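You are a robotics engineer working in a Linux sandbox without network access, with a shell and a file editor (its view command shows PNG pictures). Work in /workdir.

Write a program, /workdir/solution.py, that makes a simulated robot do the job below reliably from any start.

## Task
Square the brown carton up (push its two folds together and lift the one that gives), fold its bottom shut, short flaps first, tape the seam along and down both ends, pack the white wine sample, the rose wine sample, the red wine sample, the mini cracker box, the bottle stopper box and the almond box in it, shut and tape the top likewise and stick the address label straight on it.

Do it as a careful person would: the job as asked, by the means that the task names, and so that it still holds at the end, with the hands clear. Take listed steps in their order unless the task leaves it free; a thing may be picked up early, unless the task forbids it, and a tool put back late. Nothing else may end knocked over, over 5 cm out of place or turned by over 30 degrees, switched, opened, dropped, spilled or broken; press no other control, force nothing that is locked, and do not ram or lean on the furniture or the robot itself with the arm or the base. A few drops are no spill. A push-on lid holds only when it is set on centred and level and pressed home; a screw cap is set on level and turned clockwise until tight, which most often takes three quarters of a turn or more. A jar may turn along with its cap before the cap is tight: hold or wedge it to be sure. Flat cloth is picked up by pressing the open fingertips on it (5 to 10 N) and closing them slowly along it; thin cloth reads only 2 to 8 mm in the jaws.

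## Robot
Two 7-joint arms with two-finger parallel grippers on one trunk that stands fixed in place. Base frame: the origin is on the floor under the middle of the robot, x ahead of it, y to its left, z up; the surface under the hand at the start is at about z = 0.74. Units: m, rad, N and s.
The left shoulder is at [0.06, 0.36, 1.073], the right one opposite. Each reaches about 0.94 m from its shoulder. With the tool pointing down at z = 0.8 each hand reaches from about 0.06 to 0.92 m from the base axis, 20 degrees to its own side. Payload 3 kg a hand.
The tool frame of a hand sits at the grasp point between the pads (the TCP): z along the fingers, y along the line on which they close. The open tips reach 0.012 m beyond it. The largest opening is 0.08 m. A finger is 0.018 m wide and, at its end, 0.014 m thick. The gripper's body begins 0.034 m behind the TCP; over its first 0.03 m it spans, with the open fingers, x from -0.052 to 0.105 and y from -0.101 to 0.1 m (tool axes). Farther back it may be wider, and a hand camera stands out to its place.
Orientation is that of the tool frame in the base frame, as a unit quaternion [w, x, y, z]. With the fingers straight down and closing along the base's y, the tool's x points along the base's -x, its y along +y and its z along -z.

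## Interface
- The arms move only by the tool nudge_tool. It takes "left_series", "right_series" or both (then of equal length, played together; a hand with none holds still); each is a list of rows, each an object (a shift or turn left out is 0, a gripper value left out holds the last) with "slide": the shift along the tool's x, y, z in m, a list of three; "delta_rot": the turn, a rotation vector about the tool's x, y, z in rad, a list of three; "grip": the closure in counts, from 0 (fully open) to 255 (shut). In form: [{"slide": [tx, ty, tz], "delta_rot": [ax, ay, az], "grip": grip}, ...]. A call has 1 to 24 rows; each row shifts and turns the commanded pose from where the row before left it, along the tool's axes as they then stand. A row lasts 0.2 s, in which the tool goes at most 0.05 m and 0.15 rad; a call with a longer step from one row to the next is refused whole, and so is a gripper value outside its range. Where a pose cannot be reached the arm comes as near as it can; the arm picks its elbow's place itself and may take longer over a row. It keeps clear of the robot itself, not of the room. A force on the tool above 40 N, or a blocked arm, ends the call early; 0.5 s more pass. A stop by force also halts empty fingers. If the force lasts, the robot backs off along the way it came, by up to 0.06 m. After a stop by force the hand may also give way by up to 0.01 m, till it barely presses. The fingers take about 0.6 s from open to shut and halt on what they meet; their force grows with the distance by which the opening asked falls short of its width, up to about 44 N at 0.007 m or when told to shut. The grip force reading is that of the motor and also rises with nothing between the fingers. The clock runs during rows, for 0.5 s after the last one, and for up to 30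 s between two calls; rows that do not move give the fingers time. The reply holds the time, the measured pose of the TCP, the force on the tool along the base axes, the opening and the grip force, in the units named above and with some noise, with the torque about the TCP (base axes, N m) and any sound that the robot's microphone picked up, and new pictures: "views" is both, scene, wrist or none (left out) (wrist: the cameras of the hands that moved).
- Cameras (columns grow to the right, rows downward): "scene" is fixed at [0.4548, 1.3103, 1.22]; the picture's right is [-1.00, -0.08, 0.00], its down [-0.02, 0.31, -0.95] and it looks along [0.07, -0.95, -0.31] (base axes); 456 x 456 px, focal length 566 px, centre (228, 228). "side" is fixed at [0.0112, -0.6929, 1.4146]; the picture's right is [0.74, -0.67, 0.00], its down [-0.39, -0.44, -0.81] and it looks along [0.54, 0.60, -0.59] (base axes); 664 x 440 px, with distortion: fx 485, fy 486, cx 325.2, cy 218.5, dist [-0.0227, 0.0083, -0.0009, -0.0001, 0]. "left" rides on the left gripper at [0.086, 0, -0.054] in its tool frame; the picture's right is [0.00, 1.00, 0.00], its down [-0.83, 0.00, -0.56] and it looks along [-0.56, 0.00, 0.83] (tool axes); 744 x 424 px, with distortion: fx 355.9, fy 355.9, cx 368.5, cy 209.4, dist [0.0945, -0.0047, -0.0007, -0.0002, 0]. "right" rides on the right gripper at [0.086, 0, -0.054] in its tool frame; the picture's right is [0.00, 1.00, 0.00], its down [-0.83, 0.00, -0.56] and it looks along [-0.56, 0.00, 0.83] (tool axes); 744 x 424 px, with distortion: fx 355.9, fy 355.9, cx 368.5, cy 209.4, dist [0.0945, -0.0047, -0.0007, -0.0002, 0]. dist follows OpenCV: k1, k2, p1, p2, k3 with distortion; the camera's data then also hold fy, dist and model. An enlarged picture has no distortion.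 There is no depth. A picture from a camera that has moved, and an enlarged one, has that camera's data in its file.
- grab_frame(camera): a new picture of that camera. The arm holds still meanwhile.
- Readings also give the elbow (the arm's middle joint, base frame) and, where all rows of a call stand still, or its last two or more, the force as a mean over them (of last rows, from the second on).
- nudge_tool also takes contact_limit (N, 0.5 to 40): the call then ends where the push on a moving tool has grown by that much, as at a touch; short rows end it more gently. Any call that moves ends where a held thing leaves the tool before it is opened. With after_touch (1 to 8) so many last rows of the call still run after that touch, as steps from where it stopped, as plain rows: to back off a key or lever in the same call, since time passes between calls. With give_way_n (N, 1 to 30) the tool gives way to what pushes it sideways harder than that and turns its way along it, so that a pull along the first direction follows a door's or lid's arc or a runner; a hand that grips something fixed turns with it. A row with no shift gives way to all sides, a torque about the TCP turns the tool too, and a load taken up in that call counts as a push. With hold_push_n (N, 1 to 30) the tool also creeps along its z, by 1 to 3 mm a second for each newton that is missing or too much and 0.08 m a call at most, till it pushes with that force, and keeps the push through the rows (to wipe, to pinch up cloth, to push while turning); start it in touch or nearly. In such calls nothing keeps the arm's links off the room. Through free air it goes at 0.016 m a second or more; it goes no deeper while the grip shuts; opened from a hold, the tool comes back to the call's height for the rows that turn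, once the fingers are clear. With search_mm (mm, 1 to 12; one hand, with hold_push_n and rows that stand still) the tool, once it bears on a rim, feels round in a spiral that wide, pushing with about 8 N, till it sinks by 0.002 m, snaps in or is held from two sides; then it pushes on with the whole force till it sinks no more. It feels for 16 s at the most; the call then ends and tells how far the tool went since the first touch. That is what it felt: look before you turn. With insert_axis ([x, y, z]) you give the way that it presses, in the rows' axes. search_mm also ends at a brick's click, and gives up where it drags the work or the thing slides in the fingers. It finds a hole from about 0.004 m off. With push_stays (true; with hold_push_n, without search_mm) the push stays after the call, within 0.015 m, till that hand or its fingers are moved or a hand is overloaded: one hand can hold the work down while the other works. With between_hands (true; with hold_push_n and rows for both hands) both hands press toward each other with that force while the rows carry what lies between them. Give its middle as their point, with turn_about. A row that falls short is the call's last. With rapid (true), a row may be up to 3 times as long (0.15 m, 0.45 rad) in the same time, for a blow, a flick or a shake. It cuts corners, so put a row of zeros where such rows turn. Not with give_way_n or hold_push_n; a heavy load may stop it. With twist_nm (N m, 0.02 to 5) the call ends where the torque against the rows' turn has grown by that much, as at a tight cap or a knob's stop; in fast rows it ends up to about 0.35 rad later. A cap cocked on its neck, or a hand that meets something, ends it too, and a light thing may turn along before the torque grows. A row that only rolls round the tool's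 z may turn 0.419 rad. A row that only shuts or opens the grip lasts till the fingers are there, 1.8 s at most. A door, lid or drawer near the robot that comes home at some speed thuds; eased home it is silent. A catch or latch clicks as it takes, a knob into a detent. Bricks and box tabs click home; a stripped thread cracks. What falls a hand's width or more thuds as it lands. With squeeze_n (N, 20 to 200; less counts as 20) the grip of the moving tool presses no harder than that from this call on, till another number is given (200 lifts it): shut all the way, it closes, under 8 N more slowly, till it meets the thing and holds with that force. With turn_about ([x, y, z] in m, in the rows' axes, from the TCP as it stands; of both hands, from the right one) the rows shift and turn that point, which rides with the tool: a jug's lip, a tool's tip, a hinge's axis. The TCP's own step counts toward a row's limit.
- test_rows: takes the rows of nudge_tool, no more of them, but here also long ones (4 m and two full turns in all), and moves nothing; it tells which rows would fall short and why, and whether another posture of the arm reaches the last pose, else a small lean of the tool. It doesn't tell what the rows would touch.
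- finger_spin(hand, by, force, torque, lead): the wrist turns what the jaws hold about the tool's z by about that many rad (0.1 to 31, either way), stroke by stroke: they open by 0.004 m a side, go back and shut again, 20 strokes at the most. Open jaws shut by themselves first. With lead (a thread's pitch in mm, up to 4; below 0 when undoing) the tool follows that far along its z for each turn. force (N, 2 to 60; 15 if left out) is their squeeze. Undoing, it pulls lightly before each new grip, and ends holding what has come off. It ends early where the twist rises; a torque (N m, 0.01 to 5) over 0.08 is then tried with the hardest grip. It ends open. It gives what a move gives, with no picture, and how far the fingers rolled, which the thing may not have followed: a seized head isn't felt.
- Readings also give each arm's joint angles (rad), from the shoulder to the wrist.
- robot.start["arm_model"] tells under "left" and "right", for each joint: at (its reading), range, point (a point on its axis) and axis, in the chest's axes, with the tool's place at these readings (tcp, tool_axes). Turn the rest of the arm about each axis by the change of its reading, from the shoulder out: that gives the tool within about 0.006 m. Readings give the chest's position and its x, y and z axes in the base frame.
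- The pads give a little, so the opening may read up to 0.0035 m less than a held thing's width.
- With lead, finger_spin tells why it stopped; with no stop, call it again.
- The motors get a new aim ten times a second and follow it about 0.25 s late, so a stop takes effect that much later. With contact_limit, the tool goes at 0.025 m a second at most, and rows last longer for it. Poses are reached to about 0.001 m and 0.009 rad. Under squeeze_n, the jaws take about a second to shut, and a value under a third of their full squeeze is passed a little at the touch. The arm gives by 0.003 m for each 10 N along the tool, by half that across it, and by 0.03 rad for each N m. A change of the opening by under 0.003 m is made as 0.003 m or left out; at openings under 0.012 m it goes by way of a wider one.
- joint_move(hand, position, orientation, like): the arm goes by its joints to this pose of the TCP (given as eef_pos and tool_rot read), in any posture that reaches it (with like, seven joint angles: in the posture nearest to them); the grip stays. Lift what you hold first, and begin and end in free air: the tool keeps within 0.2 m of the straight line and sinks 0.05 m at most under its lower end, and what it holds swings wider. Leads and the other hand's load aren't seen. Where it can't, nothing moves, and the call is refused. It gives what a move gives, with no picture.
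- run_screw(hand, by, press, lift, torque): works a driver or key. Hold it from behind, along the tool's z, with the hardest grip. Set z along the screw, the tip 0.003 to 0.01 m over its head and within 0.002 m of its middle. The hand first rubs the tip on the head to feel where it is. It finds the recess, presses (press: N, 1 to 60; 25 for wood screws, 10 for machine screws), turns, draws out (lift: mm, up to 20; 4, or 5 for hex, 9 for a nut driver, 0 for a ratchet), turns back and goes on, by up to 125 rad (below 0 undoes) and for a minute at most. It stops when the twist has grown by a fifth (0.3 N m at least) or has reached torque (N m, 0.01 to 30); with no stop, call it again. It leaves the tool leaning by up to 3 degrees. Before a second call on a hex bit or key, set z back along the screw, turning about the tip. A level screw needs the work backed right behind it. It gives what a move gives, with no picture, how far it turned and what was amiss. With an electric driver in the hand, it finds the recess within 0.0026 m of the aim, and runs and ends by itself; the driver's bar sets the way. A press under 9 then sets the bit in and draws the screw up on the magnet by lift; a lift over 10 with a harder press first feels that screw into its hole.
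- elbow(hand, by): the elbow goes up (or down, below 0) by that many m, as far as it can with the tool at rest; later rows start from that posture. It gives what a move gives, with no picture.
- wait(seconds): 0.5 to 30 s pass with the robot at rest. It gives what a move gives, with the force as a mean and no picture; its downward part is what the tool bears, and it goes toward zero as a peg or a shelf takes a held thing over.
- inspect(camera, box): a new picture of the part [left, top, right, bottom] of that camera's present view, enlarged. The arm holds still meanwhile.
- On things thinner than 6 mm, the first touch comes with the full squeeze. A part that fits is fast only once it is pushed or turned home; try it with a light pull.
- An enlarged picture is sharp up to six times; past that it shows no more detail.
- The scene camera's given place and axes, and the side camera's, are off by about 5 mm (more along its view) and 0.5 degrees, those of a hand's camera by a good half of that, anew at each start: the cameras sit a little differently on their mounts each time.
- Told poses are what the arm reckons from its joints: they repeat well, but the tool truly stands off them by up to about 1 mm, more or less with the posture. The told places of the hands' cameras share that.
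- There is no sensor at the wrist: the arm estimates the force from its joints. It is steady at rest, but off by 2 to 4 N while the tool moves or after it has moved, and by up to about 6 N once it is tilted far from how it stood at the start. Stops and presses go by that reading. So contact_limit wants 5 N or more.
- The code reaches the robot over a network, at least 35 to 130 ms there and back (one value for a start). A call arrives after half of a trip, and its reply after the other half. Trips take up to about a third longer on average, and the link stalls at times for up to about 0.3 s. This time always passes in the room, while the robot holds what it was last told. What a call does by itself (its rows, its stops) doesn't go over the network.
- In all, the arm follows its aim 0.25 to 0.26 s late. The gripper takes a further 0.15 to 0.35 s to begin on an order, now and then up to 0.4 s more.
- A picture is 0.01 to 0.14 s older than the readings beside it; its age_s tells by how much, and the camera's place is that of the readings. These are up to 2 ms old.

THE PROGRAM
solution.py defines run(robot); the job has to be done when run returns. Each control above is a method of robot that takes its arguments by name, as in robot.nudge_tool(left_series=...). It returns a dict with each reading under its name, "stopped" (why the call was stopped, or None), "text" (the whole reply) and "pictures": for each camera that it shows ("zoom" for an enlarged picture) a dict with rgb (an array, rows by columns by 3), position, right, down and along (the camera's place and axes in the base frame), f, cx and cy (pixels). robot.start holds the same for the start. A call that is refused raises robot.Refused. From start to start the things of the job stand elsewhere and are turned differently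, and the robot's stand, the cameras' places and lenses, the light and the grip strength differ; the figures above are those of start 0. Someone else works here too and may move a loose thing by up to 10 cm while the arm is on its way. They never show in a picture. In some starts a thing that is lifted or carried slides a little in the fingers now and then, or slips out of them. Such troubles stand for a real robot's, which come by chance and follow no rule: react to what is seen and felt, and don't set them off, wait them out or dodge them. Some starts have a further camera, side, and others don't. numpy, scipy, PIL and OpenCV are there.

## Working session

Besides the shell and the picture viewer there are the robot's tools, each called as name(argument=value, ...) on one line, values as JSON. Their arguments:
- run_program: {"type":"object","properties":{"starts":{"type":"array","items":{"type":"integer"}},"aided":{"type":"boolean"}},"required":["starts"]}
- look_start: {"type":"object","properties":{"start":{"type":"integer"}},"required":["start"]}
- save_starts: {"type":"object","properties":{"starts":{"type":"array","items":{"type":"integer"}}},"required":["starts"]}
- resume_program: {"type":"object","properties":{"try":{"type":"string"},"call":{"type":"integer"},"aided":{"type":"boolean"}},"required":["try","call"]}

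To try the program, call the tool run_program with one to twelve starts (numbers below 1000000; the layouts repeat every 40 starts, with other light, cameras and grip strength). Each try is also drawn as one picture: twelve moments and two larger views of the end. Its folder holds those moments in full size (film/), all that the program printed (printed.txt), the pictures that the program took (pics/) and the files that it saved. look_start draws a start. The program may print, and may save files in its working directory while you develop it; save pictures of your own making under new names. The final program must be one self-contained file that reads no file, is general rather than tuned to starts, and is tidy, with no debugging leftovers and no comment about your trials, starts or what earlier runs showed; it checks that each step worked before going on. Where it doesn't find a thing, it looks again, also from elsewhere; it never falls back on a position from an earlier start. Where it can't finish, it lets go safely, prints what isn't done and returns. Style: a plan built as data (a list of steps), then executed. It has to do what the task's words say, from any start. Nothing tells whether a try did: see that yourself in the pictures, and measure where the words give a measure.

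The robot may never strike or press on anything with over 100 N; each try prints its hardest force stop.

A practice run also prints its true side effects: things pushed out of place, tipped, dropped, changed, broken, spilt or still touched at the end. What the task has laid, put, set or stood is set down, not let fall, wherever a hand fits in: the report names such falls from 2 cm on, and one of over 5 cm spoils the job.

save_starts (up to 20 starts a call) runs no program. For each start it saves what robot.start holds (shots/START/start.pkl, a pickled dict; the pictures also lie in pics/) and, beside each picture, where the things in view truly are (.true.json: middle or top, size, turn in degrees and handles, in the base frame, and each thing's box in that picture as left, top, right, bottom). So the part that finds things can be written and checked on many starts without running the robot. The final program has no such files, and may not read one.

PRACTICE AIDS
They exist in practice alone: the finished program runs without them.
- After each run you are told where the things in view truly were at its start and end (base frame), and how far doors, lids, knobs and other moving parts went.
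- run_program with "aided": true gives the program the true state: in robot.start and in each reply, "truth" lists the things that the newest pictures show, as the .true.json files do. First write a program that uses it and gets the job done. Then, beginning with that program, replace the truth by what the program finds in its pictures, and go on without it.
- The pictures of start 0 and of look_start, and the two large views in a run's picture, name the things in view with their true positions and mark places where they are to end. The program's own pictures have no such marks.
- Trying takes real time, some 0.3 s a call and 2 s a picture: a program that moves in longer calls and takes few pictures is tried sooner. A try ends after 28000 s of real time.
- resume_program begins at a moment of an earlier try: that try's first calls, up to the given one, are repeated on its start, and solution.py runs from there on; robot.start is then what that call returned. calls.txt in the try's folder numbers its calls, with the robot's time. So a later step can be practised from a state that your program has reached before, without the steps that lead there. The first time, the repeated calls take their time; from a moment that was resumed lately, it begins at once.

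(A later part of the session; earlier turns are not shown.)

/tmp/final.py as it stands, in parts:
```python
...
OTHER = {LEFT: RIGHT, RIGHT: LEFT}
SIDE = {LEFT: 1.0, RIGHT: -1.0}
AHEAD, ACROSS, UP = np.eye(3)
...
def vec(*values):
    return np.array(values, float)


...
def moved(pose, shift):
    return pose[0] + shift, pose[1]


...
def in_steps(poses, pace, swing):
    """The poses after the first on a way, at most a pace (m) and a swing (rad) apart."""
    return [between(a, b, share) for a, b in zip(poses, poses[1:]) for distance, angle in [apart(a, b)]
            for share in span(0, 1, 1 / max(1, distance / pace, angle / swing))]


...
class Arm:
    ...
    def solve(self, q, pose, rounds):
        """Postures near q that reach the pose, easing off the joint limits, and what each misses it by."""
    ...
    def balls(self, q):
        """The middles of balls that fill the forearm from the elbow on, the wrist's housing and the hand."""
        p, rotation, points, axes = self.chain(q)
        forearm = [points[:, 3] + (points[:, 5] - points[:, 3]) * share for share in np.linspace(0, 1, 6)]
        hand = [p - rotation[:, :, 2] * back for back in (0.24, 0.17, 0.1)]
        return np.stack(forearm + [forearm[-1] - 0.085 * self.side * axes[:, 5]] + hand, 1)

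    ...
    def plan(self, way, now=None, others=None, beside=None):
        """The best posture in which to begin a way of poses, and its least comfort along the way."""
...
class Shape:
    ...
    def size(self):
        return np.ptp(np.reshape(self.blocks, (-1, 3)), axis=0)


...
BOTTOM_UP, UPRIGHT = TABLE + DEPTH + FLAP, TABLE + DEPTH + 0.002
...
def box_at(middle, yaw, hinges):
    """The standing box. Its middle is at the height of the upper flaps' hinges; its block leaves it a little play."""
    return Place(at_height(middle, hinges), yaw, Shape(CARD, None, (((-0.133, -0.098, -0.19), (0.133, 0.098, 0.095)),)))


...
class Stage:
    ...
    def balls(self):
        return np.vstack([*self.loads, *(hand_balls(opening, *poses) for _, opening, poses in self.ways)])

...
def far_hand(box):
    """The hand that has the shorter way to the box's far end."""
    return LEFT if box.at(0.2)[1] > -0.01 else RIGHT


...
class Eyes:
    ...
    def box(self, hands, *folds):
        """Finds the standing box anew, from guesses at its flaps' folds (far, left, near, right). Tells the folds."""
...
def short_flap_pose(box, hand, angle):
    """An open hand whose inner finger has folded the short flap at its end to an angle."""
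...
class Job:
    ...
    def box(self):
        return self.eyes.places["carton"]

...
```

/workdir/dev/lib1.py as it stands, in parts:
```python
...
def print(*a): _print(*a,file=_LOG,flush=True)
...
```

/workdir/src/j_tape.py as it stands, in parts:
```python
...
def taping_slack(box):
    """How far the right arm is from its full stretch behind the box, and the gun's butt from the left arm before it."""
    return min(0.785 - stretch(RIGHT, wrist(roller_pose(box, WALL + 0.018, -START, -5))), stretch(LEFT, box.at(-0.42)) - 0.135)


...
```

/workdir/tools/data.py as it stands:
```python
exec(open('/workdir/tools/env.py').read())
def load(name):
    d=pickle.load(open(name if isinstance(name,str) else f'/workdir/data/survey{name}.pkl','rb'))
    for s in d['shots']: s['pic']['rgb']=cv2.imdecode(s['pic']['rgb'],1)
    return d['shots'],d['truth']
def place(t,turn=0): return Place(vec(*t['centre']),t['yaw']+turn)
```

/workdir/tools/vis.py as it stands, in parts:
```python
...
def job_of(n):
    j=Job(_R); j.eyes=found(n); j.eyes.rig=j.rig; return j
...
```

```bash
cd /workdir && cat src/b_arm.py src/c_rig.py
```

```text
# ---------------------------------------------------------------- arm kinematics

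class Arm:
    """The kinematics of one arm, worked out for many postures at once."""

    def __init__(self, start, hand):
        model = start["arm_model"][hand]
        origin, axes = np.array(start["chest position"]), np.array(start["chest axes"]).T
        self.side = SIDE[hand]
        self.zero = np.array(model["at"])
        self.low, self.high = np.array(model["range"]).T
        self.low[3] = 0.55  # the elbow is never quite stretched
        self.points = np.array(model["point"]) @ axes.T + origin
        self.axes = np.array([unit(axes @ axis) for axis in model["axis"]])
        self.tcp = axes @ model["tcp"] + origin
        self.tool = axes @ np.array(model["tool_axes"]).T
        self.cross = np.array([np.cross(axis, -np.eye(3)) for axis in self.axes])
        low = vec(-1.6, -1.2, -1.8, 0.6, -2.4, 0.2, self.low[6])
        high = vec(1.6, 1.4, 1.8, 2.8, 2.4, 2.6, self.high[6])
        self.seeds = np.random.default_rng(0).uniform(low, high, (120, 7))

    def chain(self, q):
        """The tool's positions and rotations, and each joint's point and axis."""
        rotation, offset = np.tile(np.eye(3), (len(q), 1, 1)), np.zeros((len(q), 3))
        points, axes = [], []
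        for i, k in enumerate(self.cross):
            point = rotation @ self.points[i] + offset
            points.append(point)
            axes.append(rotation @ self.axes[i])
            angle = (q[:, i] - self.zero[i])[:, None, None]
            rotation = rotation @ (np.eye(3) + np.sin(angle) * k + (1 - np.cos(angle)) * (k @ k))
            offset = point - rotation @ self.points[i]
        return rotation @ self.tcp + offset, rotation @ self.tool, np.stack(points, 1), np.stack(axes, 1)

    def play(self, q):
        return np.minimum(q - self.low, self.high - q)

    def solve(self, q, pose, rounds):
        """Postures near q that reach the pose, easing off the joint limits, and what each misses it by."""
        for _ in range(rounds):
            p, rotation, points, axes = self.chain(q)
            error = np.hstack([pose[0] - p, 0.3 * to_rotvec(pose[1] @ rotation.transpose(0, 2, 1))])
            jacobian = np.concatenate([np.cross(axes, p[:, None] - points), 0.3 * axes], 2)
            damping = 1e-4 + 0.3 * (error ** 2).sum(1)
            square = jacobian.transpose(0, 2, 1) @ jacobian + damping[:, None, None] * np.eye(6)
            ease = 0.2 * np.sign(self.low + self.high - 2 * q) * np.maximum(0, 0.4 - self.play(q))
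            rest = error - np.einsum("nji,nj->ni", jacobian, ease)
            step = ease + (jacobian @ np.linalg.solve(square, rest[..., None]))[..., 0]
            q = np.clip(q + step, self.low, self.high)
        return q, np.linalg.norm(error, axis=1)

    def balls(self, q):
        """The middles of balls that fill the forearm from the elbow on, the wrist's housing and the hand."""
        p, rotation, points, axes = self.chain(q)
        forearm = [points[:, 3] + (points[:, 5] - points[:, 3]) * share for share in np.linspace(0, 1, 6)]
        hand = [p - rotation[:, :, 2] * back for back in (0.24, 0.17, 0.1)]
        return np.stack(forearm + [forearm[-1] - 0.085 * self.side * axes[:, 5]] + hand, 1)

    def comfort(self, q, miss, others, beside):
        """Above zero for postures with play at the joints that keep off the table, the other arm and points beside the wrist."""
        balls = self.balls(q)[:, :7]
        x, y, z = balls[:, 0].T
        lacking = [1.05 - z, 0.16 - self.side * y, -0.12 - x, 0.27 - np.hypot(x, y), TABLE + 0.125 - balls[..., 2].min(1)]
        cramped = (4, 3, 3, 3, 6) @ np.maximum(lacking, 0)
        for part, points, gap in ((balls[:, :6], others, 0.19), (balls[:, 5:], beside, 0.06)):
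            if points is not None:
                cramped += 6 * np.maximum(0, gap - np.linalg.norm(part[:, :, None] - points, axis=3).min((1, 2)))
        return np.minimum(self.play(q).min(1), 0.45) - cramped - 100 * np.maximum(0, miss - 0.001)

    def plan(self, way, now=None, others=None, beside=None):
        """The best posture in which to begin a way of poses, and its least comfort along the way."""
        q, miss = self.solve(self.seeds if now is None else np.vstack([now, self.seeds]), way[0], 30)
        score = self.comfort(q, miss, others, beside)
        kept = np.argsort(-score)[:40]
        first, q, score = q[kept], q[kept], score[kept]
        for pose in in_steps(way, 0.08, 0.3):
            q, miss = self.solve(q, pose, 5)
            score = np.minimum(score, self.comfort(q, miss, others, beside))
        effort = 0.02 * np.abs(first[:, [0, 2, 4]]).sum(1)
        if now is not None:
            effort += 0.01 * np.abs(first - now).sum(1)
        best = np.argmax(score - effort)
        return first[best], score[best]


# ---------------------------------------------------------------- moving the robot

TIP = 0.012
OPEN = 0.08
FREE = 1.06
REST = {hand: (vec(0.42, 0.46 * SIDE[hand], 1.14), aimed(-UP, -AHEAD)) for hand in HANDS}


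def rising(hand, pose, z):
    """Two poses that lead up to a height: straight up, and then a little nearer if the arm is far out."""
    nearer = unit(at_height(SHOULDER[hand] - pose[0], 0)) * np.interp(stretch(hand, pose[0]), [0.7, 0.78], [0, 0.05])
    return [moved(pose, 0.56 * (z - pose[0][2]) * UP), moved(pose, (z - pose[0][2]) * UP + nearer)]


class Rig:
    """The robot's controls, with poses in the base frame."""

    def __init__(self, robot):
        self.robot = robot
        self.reading = robot.start
        self.arms = {hand: Arm(robot.start, hand) for hand in HANDS}
        self.aim = {hand: self.pose(hand) for hand in HANDS}

    def pose(self, hand):
        w, x, y, z = self.reading[hand + "_tool_rot"]
        return np.array(self.reading[hand + "_eef_pos"]), Rotation.from_quat([x, y, z, w]).as_matrix()

    def heard(self, sound):
        return bool(re.search(rf"heard:.*\b{sound}\b", self.reading["text"]))

    def width(self, hand):
        return self.reading[hand + "_grip_width"]

    def squeeze(self, hand):
        return self.reading[hand + "_gripper_force"]

    def holds(self, hand):
        return self.squeeze(hand) > 0.9 and self.width(hand) > 0.012

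    def joints(self, hand):
        return np.array(self.reading[hand + "_joint angles"])

    def call(self, control, **arguments):
        self.reading = getattr(self.robot, control)(**arguments)
        if self.reading["stopped"]:
            self.aim = {hand: self.pose(hand) for hand in HANDS}
        return self.reading["stopped"]

    def wait(self, seconds):
        self.call("wait", seconds=seconds)

    def grip(self, openings, squeeze=None):
        """Opens or shuts hands, given as {hand: opening}; a squeeze holds until the next one is given."""
        rows = {hand + "_series": [{"grip": round(255 * (1 - opening / OPEN))}] for hand, opening in openings.items()}
        self.call("nudge_tool", **rows, **({"squeeze_n": squeeze} if squeeze else {}))

    def stations(self, ways, pace, swing):
        """The ways cut into rows, each a {hand: pose}."""
        rows, here = [], {hand: self.aim[hand] for hand in ways}
        for poses in zip(*ways.values()):
            there = dict(zip(ways, poses))
            steps = [apart(here[hand], there[hand]) for hand in ways]
            count = max(1, *(max(distance / pace, angle / swing) for distance, angle in steps))
            rows += [{hand: between(here[hand], there[hand], share) for hand in ways}
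                     for share in span(0, 1, 1 / count)]
            here = there
        return rows

    def follow(self, ways, pace=0.045, swing=0.14, gently=False, pressing=False, touch=None, **options):
        """Takes the hands along {hand: poses} together. With touch (N), tells whether they met something."""
        if touch:
            options["contact_limit"] = touch
        rows = self.stations(ways, pace, swing)
        size = 20 if gently else 24
        for first in range(0, len(rows), size):
            part = rows[first:first + size]
            if gently:
                part = self.eased(part)
            series = {hand + "_series": self.series(hand, [row[hand] for row in part]) for hand in ways}
            stopped = self.call("nudge_tool", **series, **options)
            if stopped and touch and "as much as was asked" in stopped:
                return True
            if stopped:
                raise Trouble(stopped)
            for hand in ways:
                distance, angle = apart(self.pose(hand), self.aim[hand])
                short = (distance > 0.016 or angle > 0.07 + 0.04 * pressing) and "hold_push_n" not in options
                if short or not (pressing or touch):
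                    self.aim[hand] = self.pose(hand)
                if short:
                    raise Trouble(f"the {hand} hand fell short by {distance:.3f} m and {angle:.2f} rad")
        return False

    def eased(self, rows):
        """The rows with the first and the last cut up, for a soft start and stop."""
        def part(a, b, share):
            return {hand: between(a[hand], b[hand], share) for hand in b}

        if len(rows) == 1:
            rows = [part(self.aim, rows[0], 0.5), rows[0]]
        return ([part(self.aim, rows[0], share) for share in (0.15, 0.5)] + rows[:-1]
                + [part(rows[-2], rows[-1], share) for share in (0.5, 0.85)] + rows[-1:])

    def series(self, hand, poses):
        rows = []
        for p, rotation in poses:
            p0, rotation0 = self.aim[hand]
            rows.append({"slide": (rotation0.T @ (p - p0)).tolist(),
                         "delta_rot": to_rotvec(rotation0.T @ rotation).tolist()})
            self.aim[hand] = p, rotation
        return rows

    def move(self, hand, *poses, **options):
        return self.follow({hand: poses}, **options)

    def shift(self, hand, *shifts, **options):
        """Moves a hand by one shift after another."""
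        return self.move(hand, *(moved(self.aim[hand], shift) for shift in np.cumsum(shifts, 0)), **options)

    def rise(self, hand, z):
        """Lifts a hand to a height, if it is lower."""
        if self.aim[hand][0][2] < z - 0.005:
            self.move(hand, *rising(hand, self.aim[hand], z))

    def swing(self, hand, *way, beside=None):
        """Goes through free air by the joints to the first pose of a way, in a posture that suits all of it."""
        if not self.swung(hand, way, beside):
            self.swung(hand, [REST[hand]], None)
            if not self.swung(hand, way, beside):
                self.move(hand, way[0])

    def swung(self, hand, way, beside):
        other = self.arms[OTHER[hand]].balls(self.joints(OTHER[hand])[None])[0]
        posture, comfort = self.arms[hand].plan(way, self.joints(hand), other, beside)
        if comfort < 0.15: log('  COMFORT', hand, '%.2f' % comfort)  # dev
        x, y, z, w = Rotation.from_matrix(way[0][1]).as_quat().tolist()
        try:
            stopped = self.call("joint_move", hand=hand, position=way[0][0].tolist(), orientation=[w, x, y, z],
                                like=posture.tolist())
        except self.robot.Refused:
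            log('  REFUSED', hand, way[0][0], sys.exc_info()[1])  # dev
            return False
        self.aim[hand] = self.pose(hand)
        if stopped:
            raise Trouble(stopped)
        return True

    def rest(self, *hands):
        for hand in hands:
            if sum(apart(self.aim[hand], REST[hand])) > 0.03:
                self.rise(hand, FREE)
                self.swing(hand, REST[hand])

    def comfort(self, hand, way):
        return self.arms[hand].plan(way)[1]
```

```bash
cd /workdir && python3 -c "
from PIL import Image
import glob
ims=[Image.open(f).convert('RGB') for f in ['runs/105_start101/film/08_731s.png','runs/105_start101/film/09_902s.png']]
print([i.size for i in ims])
w=sum(i.size[0] for i in ims);h=ims[0].size[1]
o=Image.new('RGB',(w,h));x=0
for i in ims:o.paste(i,(x,0));x+=i.size[0]
o.thumbnail((1400,700));o.save('view/a.png')
"; grep -n -E "^ *[0-9]+ +8[12][0-9]" runs/105_start101/calls.txt | cut -c1-200 | head -20; head -3 runs/105_start101/calls.txt; for r in 090_start16 092_start23 082_start8; do grep -i "TROUBLE.*blocked" runs/$r/log.txt | cut -c1-250; done; grep -n -E "^(LENGTH|WIDTH|FLAP|DEPTH|HEIGHT)|LENGTH, " src/*.py | head
```

```text
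[(640, 400), (640, 400)]
436:436 810.5 s nudge_tool
437:437 813.2 s joint_move
438:438 815.0 s nudge_tool
439:439 819.6 s nudge_tool
440:440 825.1 s wait
441:441 825.9 s nudge_tool
442:442 826.9 s wait
443:443 828.1 s nudge_tool
444:444 829.6 s nudge_tool
1 1.1 s wait
2 2.0 s nudge_tool
3 3.5 s joint_move
TROUBLE stopped in row 8 (left hand): the arm was blocked (forearm on something outside); the commanded pose is now th @pack:1962 take:1223 move:324 follow:294
TROUBLE stopped in row 12 (left hand): the arm was blocked (forearm on something outside); the commanded pose is now t @pack:1999 clear_items:2234 <genexpr>:2234 move_thing:2219 put_at:1269 move:324 follow:294
TROUBLE stopped in row 12 (left hand): the arm was blocked (forearm on something outside); the commanded pose is now t @pack:1999 clear_items:2234 <genexpr>:2234 move_thing:2219 put_at:1269 move:324 follow:294
TROUBLE stopped in row 3 (left hand): the arm was blocked (arm near the robot's body); the commanded pose is now the m @pack:1951 take:1210 move:321 follow:291
TROUBLE stopped in row 3 (left hand): the arm was blocked (arm near the robot's body); the commanded pose is now the m @pack:1951 take:1210 move:321 follow:291
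TROUBLE stopped in row 3 (left hand): the arm was blocked (arm near the robot's body); the commanded pose is now the m @pack:1951 take:1210 move:321 follow:291
TROUBLE stopped in row 3 (left hand): the arm was blocked (arm near the robot's body); the commanded pose is now the m @pack:1951 take:1210 move:321 follow:291
src/d_things.py:98:LENGTH, WIDTH, DEPTH, FLAP = 0.241, 0.172, 0.101, 0.086
```

View /workdir/view/a.png

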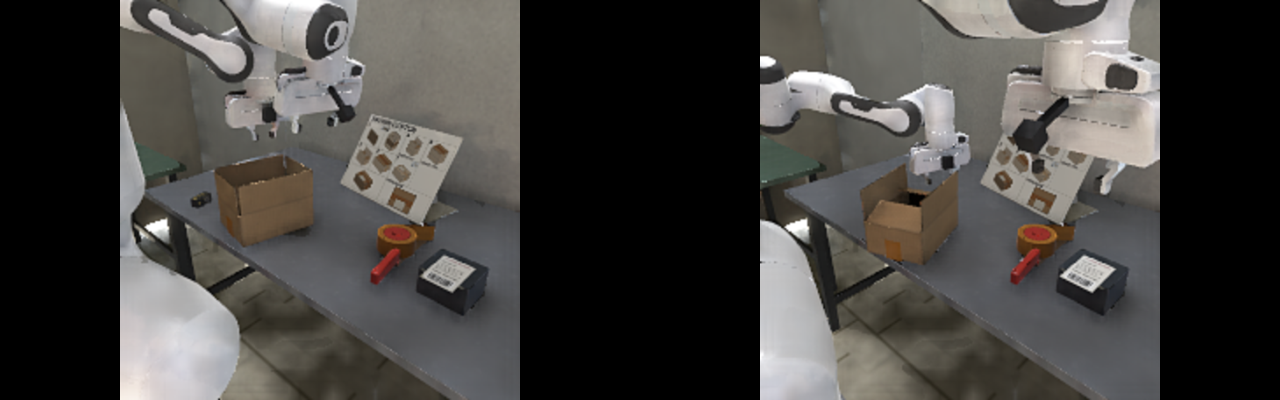

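```bash
cd /workdir && cat src/m_layout.py; grep -n "def far_hand" -A4 src/*.py; grep -n "^Stage\|class Stage" -A12 src/*.py
```

```text
# ---------------------------------------------------------------- making room

def boxing_stage(spot):
    """All that is done to the standing box."""
    boxes = [box_at(spot.middle, spot.yaw, hinges) for hinges in (BOTTOM_UP, UPRIGHT)]
    stages = [*map(taping_stage, boxes), *map(folding_stage, boxes), turning_stage(boxes[0]), laying_stage(boxes[1])]
    return Stage([way for stage in stages for way in stage.ways], [load for stage in stages for load in stage.loads])


def box_work(job):
    return boxing_stage(job.spot)


def on_table(job, place, margin):
    return covered(place_balls(place)[:, :3], job.eyes.places["table"], -margin).all()


def best_place(job, places, stage_at, cost):
    """The place for a stage that best weighs the arms' comfort against what is in the way and a further cost."""
    balls = stage_at(Place(TABLE * UP, 0, places[0].shape)).balls()
    costs = [job.crowding(carried(balls, (at_height(place.middle, 0), place.axes))) + cost(place) for place in places]
    best, least = None, 3.0
    for index in np.argsort(costs):
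        needed = 0.25 - (least - costs[index]) / 2
        if needed > 0.24:
            break
        comfort = stage_at(places[index]).comfort(job.rig, max(needed, 0.03))
        if comfort > max(needed, 0.03):
            best, least = places[index], costs[index] + 2 * max(0, 0.25 - comfort)
    log('    best', best and (best.middle[:2], best.yaw), '%.2f' % least)  # dev
    if not best:
        raise Trouble("there is no room to work in")
    return best


def choose_places(job):
    """Chooses where the box will stand and where the flat carton is squared up."""
    blank, gun = job.eyes.places["carton"], job.eyes.places[GUN]
    fetching = hand_balls(0.05, *GUN_HOLD.way(gun))
    spots = [box_at(p, p[2], BOTTOM_UP) for p in grid(np.arange(0.47, 0.62, 0.02), np.arange(-0.1, 0.27, 0.02), range(-15, 16, 5))]
    spots = [spot for spot in spots if on_table(job, spot, 0.005) and taping_slack(spot) > 0.012]
    job.spot = best_place(job, spots, boxing_stage,
                          lambda spot: abs(spot.middle[0] - 0.53) + 0.3 * abs(spot.middle[1] - 0.11) + 0.002 * abs(spot.yaw)
                          + 0.3 * (room(fetching, [spot]) < 0))
    flats = [Place(at_height(p, TABLE), p[2], blank.shape)
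             for p in grid(np.arange(0.5, 0.67, 0.02), np.arange(-0.1, 0.17, 0.02), range(-110, -59, 10))]
    job.flat = best_place(job, [flat for flat in flats if on_table(job, flat, 0.01)], squaring_stage,
                          lambda flat: 0.2 * np.linalg.norm(flat.middle - blank.middle) + 0.5 * abs(flat.middle[0] - 0.58)
                          + 0.3 * abs(flat.middle[1] - 0.02) + 0.001 * abs(flat.yaw + 90))


def busy_room(stage):
    """Balls for the room that a stage takes near the table."""
    balls = stage.balls()
    return balls[balls[:, 2] - balls[:, 3] < TABLE + 0.12]


def packable(job, place, others, holds=PACKING_HOLDS):
    return any(hold.suits(job.rig, place, others, packing_goal(job.spot)) for hold in holds)


def item_parking(job, name, hold, busy):
    """The nearest place that is out of the way and good for packing from; the right hand just passes an item on."""
    now, others = job.eyes.places[name], job.eyes.others(name)
    box = [box_at(job.spot.middle, job.spot.yaw, UPRIGHT)] * (hold.hand == LEFT)
    places = [Place(at_height(p, TABLE), p[2], now.shape)
              for p in grid(np.arange(0.34, 0.85, 0.025), np.arange(-0.2, 0.75, 0.025), range(0, 360, 45))
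              if all(0.36 < stretch(hand, p) < 0.78 for hand in (LEFT, hold.hand))]
    twist = hold.twist(hold.pose(now))
    places.sort(key=lambda place: math.dist(place.middle, now.middle) + 0.0005 * abs(hold.twist(hold.pose(place)) - twist))
    return next((place for gap in (0.035, 0.015) for place in places
                 if on_table(job, place, 0.025) and room(place_balls(place), others) > gap
                 and (hold.hand == RIGHT or room(busy, [place]) > 0.015)
                 and packable(job, place, others + box, PACKING_HOLDS[:2])
                 and hold.level.suits(job.rig, place, others, hold.pose(now))), None)


def gun_parking(job, busy, hold=GUN_HOLD):
    """The gun's own place, or the nearest to it that is out of the way."""
    home, now, others = job.gun_home, job.eyes.places[GUN], job.eyes.others(GUN)
    places = [Place(at_height(p, TABLE), p[2], FLAT_GUN)
              for p in grid(np.arange(0.38, 0.87, 0.02), np.arange(-0.7, -0.05, 0.02), range(-105, 106, 15))]
    places.sort(key=lambda place: np.linalg.norm(place.middle - home.middle) + 0.002 * abs(place.yaw))
    return next((place for place, gap in [(home, 0.003), *product(places, [0.012])]
                 if gun_fits(job, place, gap) and room(busy, [place]) > gap + 0.004
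                 and room(hand_balls(0.05, GUN_HOLD.pose(place)), others) > gap - 0.003 and gun_suits(job, place, job.spot)
                 and (hold is GUN_HOLD or hold.level.suits(job.rig, place, others, hold.pose(now)))), None)


def move_thing(job, name, busy):
    """Sets a thing down where it is out of the way and easy to take. Tells whether there was a way to try that."""
    hold = first_hold(job, name, GUN_HOLDS if name == GUN else MOVING_HOLDS)
    place = hold and (gun_parking(job, busy, hold) if name == GUN else item_parking(job, name, hold, busy))
    if place and take(job, name, [hold], hold.level.pose(place)):
        put_at(job, replace(place, shape=job.eyes.places[name].shape))
    return bool(place)


def clear_items(job, busy, names):
    """Moves those of some items that are in the way, or hard to take for packing, and any that hem them in."""
    places, box = job.eyes.places, box_at(job.spot.middle, job.spot.yaw, UPRIGHT)
    for _ in range(16):
        awkward = [name for name in names
                   if room(busy, [places[name]]) < 0.006 or not packable(job, places[name], job.eyes.others(name) + [box])]
        log('    awkward', awkward)  # dev
        if not awkward:
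            return
        beside = [item.name for item in ITEMS if item.name in places and item.name not in awkward
                  and room(place_balls(places[item.name]), [places[name] for name in awkward]) < 0.03]
        if not (any(move_thing(job, name, busy) for name in awkward + beside)
                or any(drag_thing(job, name) for name in sorted(awkward + beside, key=FRAIL.__eq__))):
            break
    raise Trouble(f"the {awkward[0]} cannot be got at")


def make_room(job):
    """Moves the gun and the items out of the way of the work, and to where they can be taken later."""
    choose_places(job)
    dragging = list(map(place_balls, drag_way(job.box, job.flat, job.crowding)))
    squaring, boxing = squaring_stage(job.flat), boxing_stage(job.spot)
    coming = Stage(squaring.ways + boxing.ways, dragging + squaring.loads + boxing.loads)
    clear_items(job, busy_room(coming), [item.name for item in ITEMS])
    put_gun_away(job, lambda job: coming)
src/f_eyes.py:47:def far_hand(box):
src/f_eyes.py-48-    """The hand that has the shorter way to the box's far end."""
src/f_eyes.py-49-    return LEFT if box.at(0.2)[1] > -0.01 else RIGHT
src/f_eyes.py-50-
src/f_eyes.py-51-
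src/d_things.py:208:class Stage:
src/d_things.py-209-    """What a part of the job takes: ways of the hands, each as (hand, opening, poses), and balls for what they move."""
src/d_things.py-210-    ways: list
src/d_things.py-211-    loads: list = ()
src/d_things.py-212-
src/d_things.py-213-    def balls(self):
src/d_things.py-214-        return np.vstack([*self.loads, *(hand_balls(opening, *poses) for _, opening, poses in self.ways)])
src/d_things.py-215-
src/d_things.py-216-    def comfort(self, rig, needed=0.0):
src/d_things.py-217-        """The least comfort of the arms, or the first that is less than needed."""
src/d_things.py-218-        least = np.inf
src/d_things.py-219-        for hand, _, poses in self.ways:
src/d_things.py-220-            least = min(least, rig.comfort(hand, poses))
```

```bash
cd /workdir && cat src/x_plan.py src/y_run.py; for d in runs/100_* runs/102_* runs/105_*; do echo -n "$d "; awk '/^== /{s=$2} /CMP box/{if(s=="fold"&&!p){printf "%s %s %s %s ",$3,$4,$5,$6; p=1}} /COMFORT/{printf "%s:%s:%s ",s,substr($2,1,1),$3}' $d/log.txt; echo; done | sed 's/runs.//; s/_start/ /' | cut -c1-200
```

```text
# ---------------------------------------------------------------- the plan

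class Job:
    """The robot and what is known of the work so far."""

    def __init__(self, robot):
        self.rig = Rig(robot)
        self.eyes = Eyes(self.rig)
        self.flat = self.spot = self.tube = self.gun_home = self.held = self.pinch = None
        self.squeezed = self.on_end = self.rolled = False
        self.creased, self.dragged = set(), []

    @property
    def box(self):
        return self.eyes.places["carton"]

    def crowding(self, balls):
        """What it costs to take up some room: little for an item in the way, more for the gun, most for what must stay."""
        weights = {"leaflet": 3, "label": 3, GUN: 0.3, "table": 0, "carton": 0}
        return sum(weight * (gap < 0.008) * (1 + 10 * (0.008 - gap)) for name, place in self.eyes.places.items()
                   if (weight := weights.get(name, 0.015)) for gap in [room(balls, [place])])


def look_round(job):
    missing = job.eyes.learn(job.eyes.survey())
    for name, place in job.eyes.places.items(): compare(name, place, 0.003)  # dev
    for name in missing:
        job.eyes.locate(name)
    job.gun_home = job.eyes.places[GUN]


def put_back(job):
    """Sets down what a hand holds where it was taken; if the arm sticks on the way, it goes round by its joints."""
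    rig, (name, hold) = job.rig, job.held
    try:
        if rig.aim[hold.hand][1][2, 0] > 0.5:
            carry(job, ready_pose(job.spot))
        put_at(job, job.eyes.places[name])
    except Trouble:
        if rig.holds(hold.hand):
            rig.rise(hold.hand, FREE)
            rig.swing(hold.hand, *hold.way(job.eyes.places[name]))
        raise


def clear_hands(job):
    """Takes the hands off the work and rests them. What they hold is put back, what they lost is looked for."""
    rig, (name, hold) = job.rig, job.held or (None, None)
    empty = [hand for hand in HANDS if not (hold and hand == hold.hand and rig.holds(hand))]
    lost = hold and hold.hand in empty
    if lost:
        job.eyes.places[name] = replace(job.eyes.places[name], middle=at_height(rig.pose(hold.hand)[0], TABLE))
    with suppress(Trouble):
        rig.follow({hand: [moved(rig.pose(hand), -0.03 * rig.pose(hand)[1][:, 2])] for hand in empty}, pace=0.01)
    for hand in sorted(empty, key=lambda hand: -rig.pose(hand)[0][2]):
        with suppress(Trouble):
            rig.rise(hand, FREE)
        rig.swing(hand, REST[hand])
    if lost:
        with suppress(Unseen):
            job.eyes.locate(name)
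        job.held = None
    elif hold:
        put_back(job)
        rig.rest(*HANDS)


@dataclass(frozen=True)
class Step:
    """A step of the plan. Each looks at the state of the work first and checks its result, so it can be tried again."""
    name: str
    action: object
    arguments: tuple = ()
    attempts: int = 4
    needed: bool = True


PLAN = [
    Step("look round", look_round),
    Step("make room", make_room, attempts=7),
    Step("square the carton up", square_up, attempts=6),
    Step("stand the carton bottom up", stand_up),
    Step("fold the bottom shut", fold_flaps),
    Step("tape the bottom", tape_seam, (box_work,), attempts=10),
    Step("lay the tape gun aside", put_gun_away, (box_work,), attempts=6),
    Step("turn the box over", turn_over, attempts=2),
    *(Step(f"pack the {item.name}", pack, (item,)) for item in ITEMS),
    Step("fold the top shut", fold_flaps),
    Step("tape the top", tape_seam, (label_work,), attempts=10),
    Step("put the tape gun back", put_gun_away, (label_work,), needed=False),
    Step("stick the label on", stick_label),
    Step("press the label down", press_label, attempts=2),
    Step("take the hands clear", clear_hands),
]


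def carry_out(job, step):
    """Tells whether a step worked within its attempts."""
    mishaps = Trouble, job.rig.robot.Refused
    for _ in range(step.attempts):
        try:
            if job.held:
                clear_hands(job)
            step.action(job, *step.arguments)
            return True
        except mishaps as mishap:
            print(f"{step.name}: {mishap}")
            trouble(job)  # dev
            with suppress(*mishaps):
                clear_hands(job)
    return False


def run(robot):
    job, undone = Job(robot), list(PLAN)
    for step in PLAN:
        if carry_out(job, step):
            undone.remove(step)
        elif step.needed:
            break
    print("Not done: " + "; ".join(step.name for step in undone) if undone else "The parcel is packed, taped and labelled.")
100 10 square:r:0.06 [0.551 0.161] -0 err 
100 11 [0.533 0.16 ] -1 
100 12 [0.531 0.16 ] -1 
100 13 [0.571 0.14 ] -1 
100 16 [0.535 0.179] -1 err 
100 2 [0.549 0.14 ] -5 
100 25 room:l:0.14 [0.596 0.118] -7 err fold:l:-0.23 
100 5 square:r:0.14 [0.568 0.162] -0 err 
100 6 [0.552 0.159] -1 err 
100 68 [0.53 0.181] -1 err 
102 100 [0.589 0.12 ] -5 fold:l:0.09 
102 102 [0.529 0.181] -0 err 
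102 80 [0.532 0.182] -1 err 
102 81 [0.532 0.18 ] -1 
102 83 [0.534 0.198] -1 err 
102 84 [0.55 0.161] -1 err 
102 87 room:l:0.11 [0.551 0.16 ] -1 
102 88 [0.531 0.16 ] -0 
102 94 [0.57 0.181] -5 err 
102 95 [0.572 0.139] -1 err 
102 97 [0.548 0.161] -1 err 
102 99 [0.529 0.181] -1 err 
105 101 [0.606 0.163] -10 err fold:l:-0.23 pack3:l:0.11 fold2:l:-0.02 fold2:l:-0.04 fold2:l:-0.03 fold2:l:0.02 
105 103 [0.53 0.16] -1 err 
105 104 [0.509 0.221] 4 err 
105 105 square:r:0.11 [0.588 0.121] -6 err fold:l:0.11 
105 106 [0.571 0.158] -0 err 
105 107 room:l:0.13 [0.59 0.122] -11 err fold:l:-0.13 
105 109 [0.553 0.201] -1 err 
105 3 [0.531 0.199] -1 err 
105 88 [0.527 0.161] -1 err 
105 89 [0.531 0.181] -1 err 
105 92 [0.533 0.16 ] -0 
105 98 [0.57 0.14] -0 err 
```

```bash
cd /workdir && cat tools/p3.py tools/all.sh; sed -n 1,80p tools/vis.py; sed -n 205,230p src/d_things.py; grep -n "def taping_slack" -A14 src/j_tape.py
```

```text
exec(open('/workdir/tools/vis.py').read())
def chk(job,poses,pre=(),post=()):
    w=low_way(job,poses); h=job.held[1].hand; c=job.rig.comfort(h,[*pre,*w[::3],w[-1],*post])
    return '^%d'%(100*(max(p[0][2] for p in w)-TABLE))+('' if c>.2 else '(c%.2f)'%c)
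def take(job,name,holds,goal):
    h=first_hold(job,name,holds,goal); job.held=h and (name,h)
    if not h: out.append('NOTAKE')
    return h
def put_at(job,place):
    name,h=job.held; now=h.pose(job.eyes.places[name])
    out.append(name[:3]+('' if h.pitch==h.roll==0 else '/%d/%d'%(h.pitch,h.roll))+'R'*(h.hand==RIGHT)+chk(job,[now,*replace(h,roll=0).onward(place,now)[::-1]])); job.eyes.places[name]=place
def drag_thing(job,name):
    cv2.imwrite('/tmp/p%d.png'%n,plot(job.eyes.places,n,[('carton',job.spot),('carton',job.flat)],k=300)); raise Trouble('DRAG '+name+' hold %s'%first_hold(job,name,MOVING_HOLDS))
def tape(j,coming):
    put_gun_away(j,lambda j:taping_stage(j.box)); g=P[GUN]; j.held=GUN,GUN_HOLD; st=taping_stage(j.box).ways[0][2]
    a=chk(j,[GUN_HOLD.pose(g),*GUN_HOLD.onward(g,ready_pose(j.box))],post=st); p=gun_parking(j,busy_room(coming(j)))
    if not p: out.append('NOPARK'); p=g
    out.append('| G'+a+chk(j,GUN_HOLD.onward(p,ready_pose(j.box))[::-1],pre=st)+'m'*int(np.linalg.norm(p.middle-g.middle)>0)); P[GUN]=p; put_gun_away(j,coming)
for n in eval(sys.argv[1]):
    j=job_of(n); t0=time.time(); LOG.clear(); out=[]; P=j.eyes.places; j.gun_home=P[GUN]
    try:
        make_room(j); out[:0]=['%.2f %.2f %.0f'%(*l[1][0],l[1][1]) for l in LOG if 'best' in l[0]]
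        b=j.box; k=0
        while k<6:
            w=[b]+drag_way(b,j.flat,j.crowding); m=len(dragging_points(w)[LEFT]); k+=1; b=w[m-1]
            if m==len(w): break
        out.append('d%d'%k)
        P['carton']=j.spot; tape(j,box_work)
        P['carton']=box_at(j.spot.middle,j.spot.yaw,UPRIGHT)
        for i in ITEMS:
            if h:=take(j,i.name,PACKING_HOLDS,packing_goal(j.box)):
                s=chk(j,[h.pose(P[i.name]),*h.onward(P[i.name],packing_goal(j.box))])
                if 'c' in s: out.append(i.name[:3]+s)
            del P[i.name]
        tape(j,label_work)
        s=label_work(j); out.append('lab %d c%.2f'%(peeling_skew(j.rig,P['label']),s.comfort(j.rig,-9)))
    except Trouble as t: out.append(t)
    print(n,'%.0fs'%(time.time()-t0),*out,flush=True)
export OMP_NUM_THREADS=1 OPENBLAS_NUM_THREADS=1; python3 $1 "range(15)" > /tmp/o1 2>&1 & python3 $1 "range(15,30)" > /tmp/o2 2>&1; wait; cat /tmp/o1 /tmp/o2
exec(open('/workdir/tools/data.py').read())
import time
LOG=[]
def log(*a): LOG.append(a)
def views_of(shots,cams):
    out=[]
    for s in shots:
        v=View(cams[s['hand']],s['pic']); r=s['reading']; h=s['hand']
        def pose(h):
            w,x,y,z=r[h+'_tool_rot']; return np.array(r[h+'_eef_pos']),Rotation.from_quat([x,y,z,w]).as_matrix()
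        o=OTHER[h]; arm=ARM[o].balls(np.array(r[o+'_joint angles'])[None])[0,:7]
        v.hide(np.vstack([carried(finger_balls(r[h+'_grip_width']),pose(h)),hand_balls(r[o+'_grip_width'],pose(o)),np.insert(arm,3,.07,1)])); out.append(v)
    return out
def draw(v,guesses,reach=None,k=1):
    im=cv2.resize((v.picture['rgb']*(.6+.4*v.clear[...,None])).astype(np.uint8),None,fx=k,fy=k,interpolation=cv2.INTER_CUBIC)
    for g in guesses:
        F=g.faces(g.values); e,p,o=v.outline(F)
        for q in v.pixels(v.position+p): cv2.circle(im,np.int32((q+.5)*k).tolist(),1,(0,255,255),-1)
        if reach:
            e,r,s=v.borders(F,g.paint,reach)
            for q,w in zip(v.pixels(v.position+r@v.axes.T),s):
                if w>.3: cv2.circle(im,np.int32((q+.5)*k).tolist(),1,(255,0,255),-1)
    return im
def sheet(ims,cols,w=None):
    if w: ims=[cv2.resize(i,(w,w*i.shape[0]//i.shape[1]),interpolation=cv2.INTER_AREA) for i in ims]
    H=max(i.shape[0] for i in ims); W=max(i.shape[1] for i in ims); ims=[np.pad(i,((0,H-i.shape[0]),(0,W-i.shape[1]),(0,0))) for i in ims]
    while len(ims)%cols: ims.append(ims[0]*0)
    cv2.imwrite('/workdir/view/a.png',np.vstack([np.hstack(ims[i:i+cols]) for i in range(0,len(ims),cols)])[...,::-1])
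def true_places(truth):
    T={}
    for n,t in truth.items():
        if 'yaw' not in t or 'centre' not in t: continue
        p=Place(at_height(t['centre'],TABLE),t['yaw'])
        if n=='brown carton': T['carton']=Place(p.at(.085),p.yaw)
        elif n=='red tape gun': T['tape gun']=p
        elif n=='address label': T['label']=Place(p.middle,p.yaw+90)
        elif n=='carton leaflet': T['leaflet']=Place(p.at(0,-.092),p.yaw+90)
        elif n in SHAPES: T[n]=p
    for n,p in T.items(): p.shape=SHAPES[n][0]
    return T
def found(n):
    P,C=pickle.load(open(f'/workdir/data/found{n}.pkl','rb')); e=Eyes(None)
    e.places={k:Place(m,y,SHAPES[k][0]) for k,(m,y) in P.items()}; e.cameras={h:Camera(*c) for h,c in C.items()}; return e
def plot(places,title='',extra=(),balls=None,k=260):
    im=np.full((int(1.0*k),int(1.6*k),3),255,np.uint8); f=lambda p:np.int32(np.c_[(0.8-p[:,1])*k,(1.2-p[:,0])*k])
    for x in (0.3,0.6,0.9): cv2.polylines(im,[f(np.array([[x,-1],[x,1]]))],False,(225,225,225))
    for y in (-.6,-.3,0,.3,.6): cv2.polylines(im,[f(np.array([[0,y],[2,y]]))],False,(225,225,225))
    for n,p in list(places.items())+list(extra):
        for b in p.shape.blocks: cv2.polylines(im,[f(p.outer(block_faces(*b)[0]))],True,{'carton':(200,100,0),'tape gun':(255,0,0),'label':(0,0,0),'table':(120,120,120),'leaflet':(150,150,150)}.get(n,(0,150,0)),1,cv2.LINE_AA)
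        if n=='carton': cv2.polylines(im,[f(np.array([p.at(.2,-.13),p.at(.2,.13)]))],False,(0,0,255),2)
    cv2.putText(im,str(title),(3,14),0,0.5,(0,0,0)); return im
class _R: start=start(0)
def job_of(n):
    j=Job(_R); j.eyes=found(n); j.eyes.rig=j.rig; return j
def _unp(o):
    if not isinstance(o, dict): return o
    if '__cam' in o: return Camera(*o['__cam'])
    if '__place' in o:
        m, y, s = o['__place']; return box_at(m, y, m[2]) if s == 'box' else Place(m, y, s and SHAPES[s[0]][s[1]])
    return {k: _unp(v) for k, v in o.items()}
def dump(run,n):
    """(view, shot, eyes) of a dumped view"""
    import glob
    s=pickle.load(open(glob.glob(f'/workdir/runs/{run}*/view{n:03d}_*.pkl')[0],'rb')); s['pic']['rgb']=cv2.imdecode(s['pic']['rgb'],1)
    e=Eyes(None); e.cameras=_unp(s['cams']); e.places=_unp(s['places']); r=s['reading']
    s['pose']={h:(np.array(r[h+'_eef_pos']),Rotation.from_quat(np.roll(r[h+'_tool_rot'],-1)).as_matrix()) for h in HANDS}
    return views_of([s],e.cameras)[0],s,e
def job_at(run,state):
    st=pickle.load(open(f'/workdir/runs/{run}/state_{state}.pkl','rb')); j=job_of(3); j.eyes.places=_unp(st['eyes'])['places']
    vars(j).update({k:v for k,v in _unp(st['job']).items() if k!='held'}); return j


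@dataclass
class Stage:
    """What a part of the job takes: ways of the hands, each as (hand, opening, poses), and balls for what they move."""
    ways: list
    loads: list = ()

    def balls(self):
        return np.vstack([*self.loads, *(hand_balls(opening, *poses) for _, opening, poses in self.ways)])

    def comfort(self, rig, needed=0.0):
        """The least comfort of the arms, or the first that is less than needed."""
        least = np.inf
        for hand, _, poses in self.ways:
            least = min(least, rig.comfort(hand, poses))
            if least < needed:
                break
        return least


def room(balls, places):
    """The least gap between balls and things, 0.05 at most, and below zero where they cut into each other."""
    gap = 0.05
    for place in places:
        near = balls[np.hypot(balls[:, 0] - place.middle[0], balls[:, 1] - place.middle[1]) < place.shape.size.max() + 0.06]
41:def taping_slack(box):
42-    """How far the right arm is from its full stretch behind the box, and the gun's butt from the left arm before it."""
43-    return min(0.785 - stretch(RIGHT, wrist(roller_pose(box, WALL + 0.018, -START, -5))), stretch(LEFT, box.at(-0.42)) - 0.135)
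44-
45-
46-def gun_fits(job, gun, gap):
47-    """Whether the gun has room to lie at a place. Its handle may overhang the table."""
48-    body = gun.outer(grid((-0.04, 0.15), (-0.06, 0.06), 0))
49-    return covered(body, job.eyes.places["table"], -gap).all() and room(place_balls(gun), job.eyes.others(GUN)) > gap
50-
51-
52-def turning_way(gun, hold, flat):
53-    """Three ways: they lift an upturned gun till it hangs, spin it and take it along, and lay it on its underside."""
54-    def arc(foot, advance, angle):
55-        return foot + (1 - cos(angle)) * advance + (TABLE + 0.31 - foot[2]) * sin(angle) * UP
```

```bash
cd /workdir && cat > tools/p5.py <<'E'
exec(open('/workdir/tools/vis.py').read())
def pair(rig,box):
    far=far_hand(box); near=OTHER[far]
    def way(hand):
        ready = short_flap_pose(box, hand, -15); above = moved(ready, 0.05 * UP)
        aside = moved(above, 0.08 * UP + 0.15 * SIDE[hand] * box.across - 0.05 * box.along * (hand == far))
        return [aside,above,ready,short_flap_pose(box,hand,122)]
    A=rig.arms[near]; B=rig.arms[far]
    q,c=A.plan(way(near)); q=q[None]
    for p in in_steps(way(near)[:3],.05,.3): q,_=A.solve(q,p,5)
    r,c2=B.plan(way(far),None,A.balls(q)[0]); r=r[None]
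    for p in in_steps(way(far)[:3],.05,.3): r,_=B.solve(r,p,5)
    g=[]
    for a in (-15,20,50,85,122):
        q,_=A.solve(q,short_flap_pose(box,near,a),5); r,_=B.solve(r,short_flap_pose(box,far,a),5)
        g.append(np.linalg.norm(B.balls(r)[0][:6,None]-A.balls(q)[0],axis=2).min())
    return c2,g[0],g[-1]
if __name__=='__main__':
  j=job_of(3)
  for yaw in (-15,-10,-5,0,5):
    print('yaw',yaw)
    for x in (.53,.55,.57,.59,.61):
        o=[]
        for y in (.06,.10,.12,.14,.16,.18,.2):
            b=box_at(vec(x,y,0),yaw,BOTTOM_UP); u=box_at(vec(x,y,0),yaw,UPRIGHT)
            if taping_slack(b)<=0.012: o.append(' '*23); continue
            a=pair(j.rig,b); c=pair(j.rig,u); o.append('%5.2f %3d %3d/%5.2f %3d'%(a[0],a[1]*1e3,a[2]*1e3,c[0],c[2]*1e3))
        print(x,'|'.join(o),flush=True)
E
OMP_NUM_THREADS=1 timeout 550 python3 tools/p5.py
```

```text
yaw -15
0.53  0.39 191 161/ 0.45 160| 0.38 188 156/ 0.45 159|                       |                       |                       |                       |                       
0.55  0.13 171 155/ 0.35 155| 0.33 185 165/ 0.36 153| 0.34 185 163/ 0.36 150|                       |                       |                       |                       
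0.57 -0.45 120  98/ 0.07 146| 0.03 153 142/ 0.26 145| 0.16 164 156/ 0.26 142| 0.21 164 154/ 0.25 139|                       |                       |                       
0.59 -9.86  91  74/-0.57  87|-0.56  97  81/-0.05 135|-0.28 123 121/ 0.07 133|-0.14 129 127/ 0.12 130|-0.03 139 142/ 0.12 127|                       |                       
0.61 -7.11  91  88/-15.07 116|-9.71  65  96/-0.97  70|-9.59  82 137/-0.40 115|-1.35  65  51/-0.21 130|-0.51  90  92/-0.10 128|-0.36 101 110/-0.06 114|-0.28 100 107/-0.05 111
yaw -10
0.53  0.45 198 158/ 0.45 156| 0.45 199 159/ 0.45 153| 0.45 204 163/ 0.45 155| 0.45 200 161/ 0.45 158|                       |                       |                       
0.55  0.30 194 166/ 0.45 161| 0.41 195 162/ 0.45 159| 0.40 193 159/ 0.45 158| 0.39 189 157/ 0.45 158| 0.36 184 153/ 0.45 157|                       |                       
0.57 -0.20 151 122/ 0.25 161| 0.19 176 156/ 0.39 158| 0.33 186 167/ 0.38 156| 0.33 185 165/ 0.37 154| 0.34 184 163/ 0.36 151|                       |                       
0.59 -7.17 116 118/-0.31 118|-0.36 127 104/ 0.12 150|-0.11 150 140/ 0.22 148| 0.02 154 143/ 0.26 146| 0.12 163 156/ 0.25 142| 0.19 162 153/ 0.24 139|                       
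0.61 -10.02 111  88/-6.86  81|-8.25  98  72/-0.50  97|-10.59 110 152/-0.22 134|-0.65  91  71/-0.07 136|-0.38 114 108/ 0.02 133|-0.23 123 124/ 0.08 130|-0.15 124 123/ 0.09 126
yaw -5
0.53  0.45 198 151/ 0.45 152| 0.45 196 151/ 0.45 155| 0.45 194 150/ 0.45 158| 0.45 196 153/ 0.45 155| 0.45 195 153/ 0.45 154| 0.45 195 154/ 0.45 155|                       
0.55  0.41 199 157/ 0.45 152| 0.45 198 157/ 0.45 156| 0.45 197 157/ 0.45 153| 0.45 199 159/ 0.45 153| 0.45 205 164/ 0.45 154| 0.45 200 161/ 0.45 157|                       
0.57  0.07 193 169/ 0.39 159| 0.36 199 168/ 0.45 156| 0.43 198 165/ 0.45 156| 0.42 196 163/ 0.45 159| 0.40 192 159/ 0.45 158| 0.38 188 156/ 0.45 158| 0.35 183 153/ 0.44 158
0.59 -10.11 146 161/-0.04 149|-0.10 165 145/ 0.29 163| 0.08 176 159/ 0.38 161| 0.18 176 157/ 0.39 159| 0.29 185 168/ 0.38 157| 0.34 183 165/ 0.37 154|                       
0.61 -6.70 123 110/-11.52 150|-7.54 116 149/-0.24 127|-3.48 112  79/-0.02 153|                       |                       |                       |                       
yaw 0
0.53  0.45 202 148/ 0.45 155| 0.45 200 149/ 0.45 153| 0.45 201 150/ 0.45 154| 0.45 198 149/ 0.45 155| 0.45 199 151/ 0.45 154| 0.45 196 150/ 0.45 157| 0.45 198 153/ 0.45 155
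0.55  0.45 203 152/ 0.45 152| 0.45 199 151/ 0.45 153| 0.45 198 151/ 0.45 154| 0.45 196 151/ 0.45 154| 0.45 193 150/ 0.45 157| 0.45 193 151/ 0.45 154| 0.45 200 157/ 0.45 157
0.57  0.25 199 153/ 0.45 152| 0.44 197 154/ 0.45 151| 0.45 198 156/ 0.45 153| 0.45 198 157/ 0.45 156| 0.45 197 157/ 0.45 153|                       |                       
0.59 -3.42 162 115/ 0.21 162| 0.15 200 173/ 0.42 157|                       |                       |                       |                       |                       
0.61                        |                       |                       |                       |                       |                       |                       
yaw 5
0.53  0.45 215 153/ 0.45 152| 0.45 210 152/ 0.45 154| 0.45 210 153/ 0.45 155| 0.45 204 149/ 0.45 153| 0.45 203 150/ 0.45 153| 0.45 202 150/ 0.45 157|                       
0.55  0.45 208 150/ 0.45 155| 0.45 203 148/ 0.45 156| 0.45 205 151/ 0.45 153| 0.45 204 151/ 0.45 152|                       |                       |                       
0.57  0.35 192 137/ 0.45 151| 0.45 201 150/ 0.45 152|                       |                       |                       |                       |                       
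0.59                        |                       |                       |                       |                       |                       |                       
0.61                        |                       |                       |                       |                       |                       |                       
```

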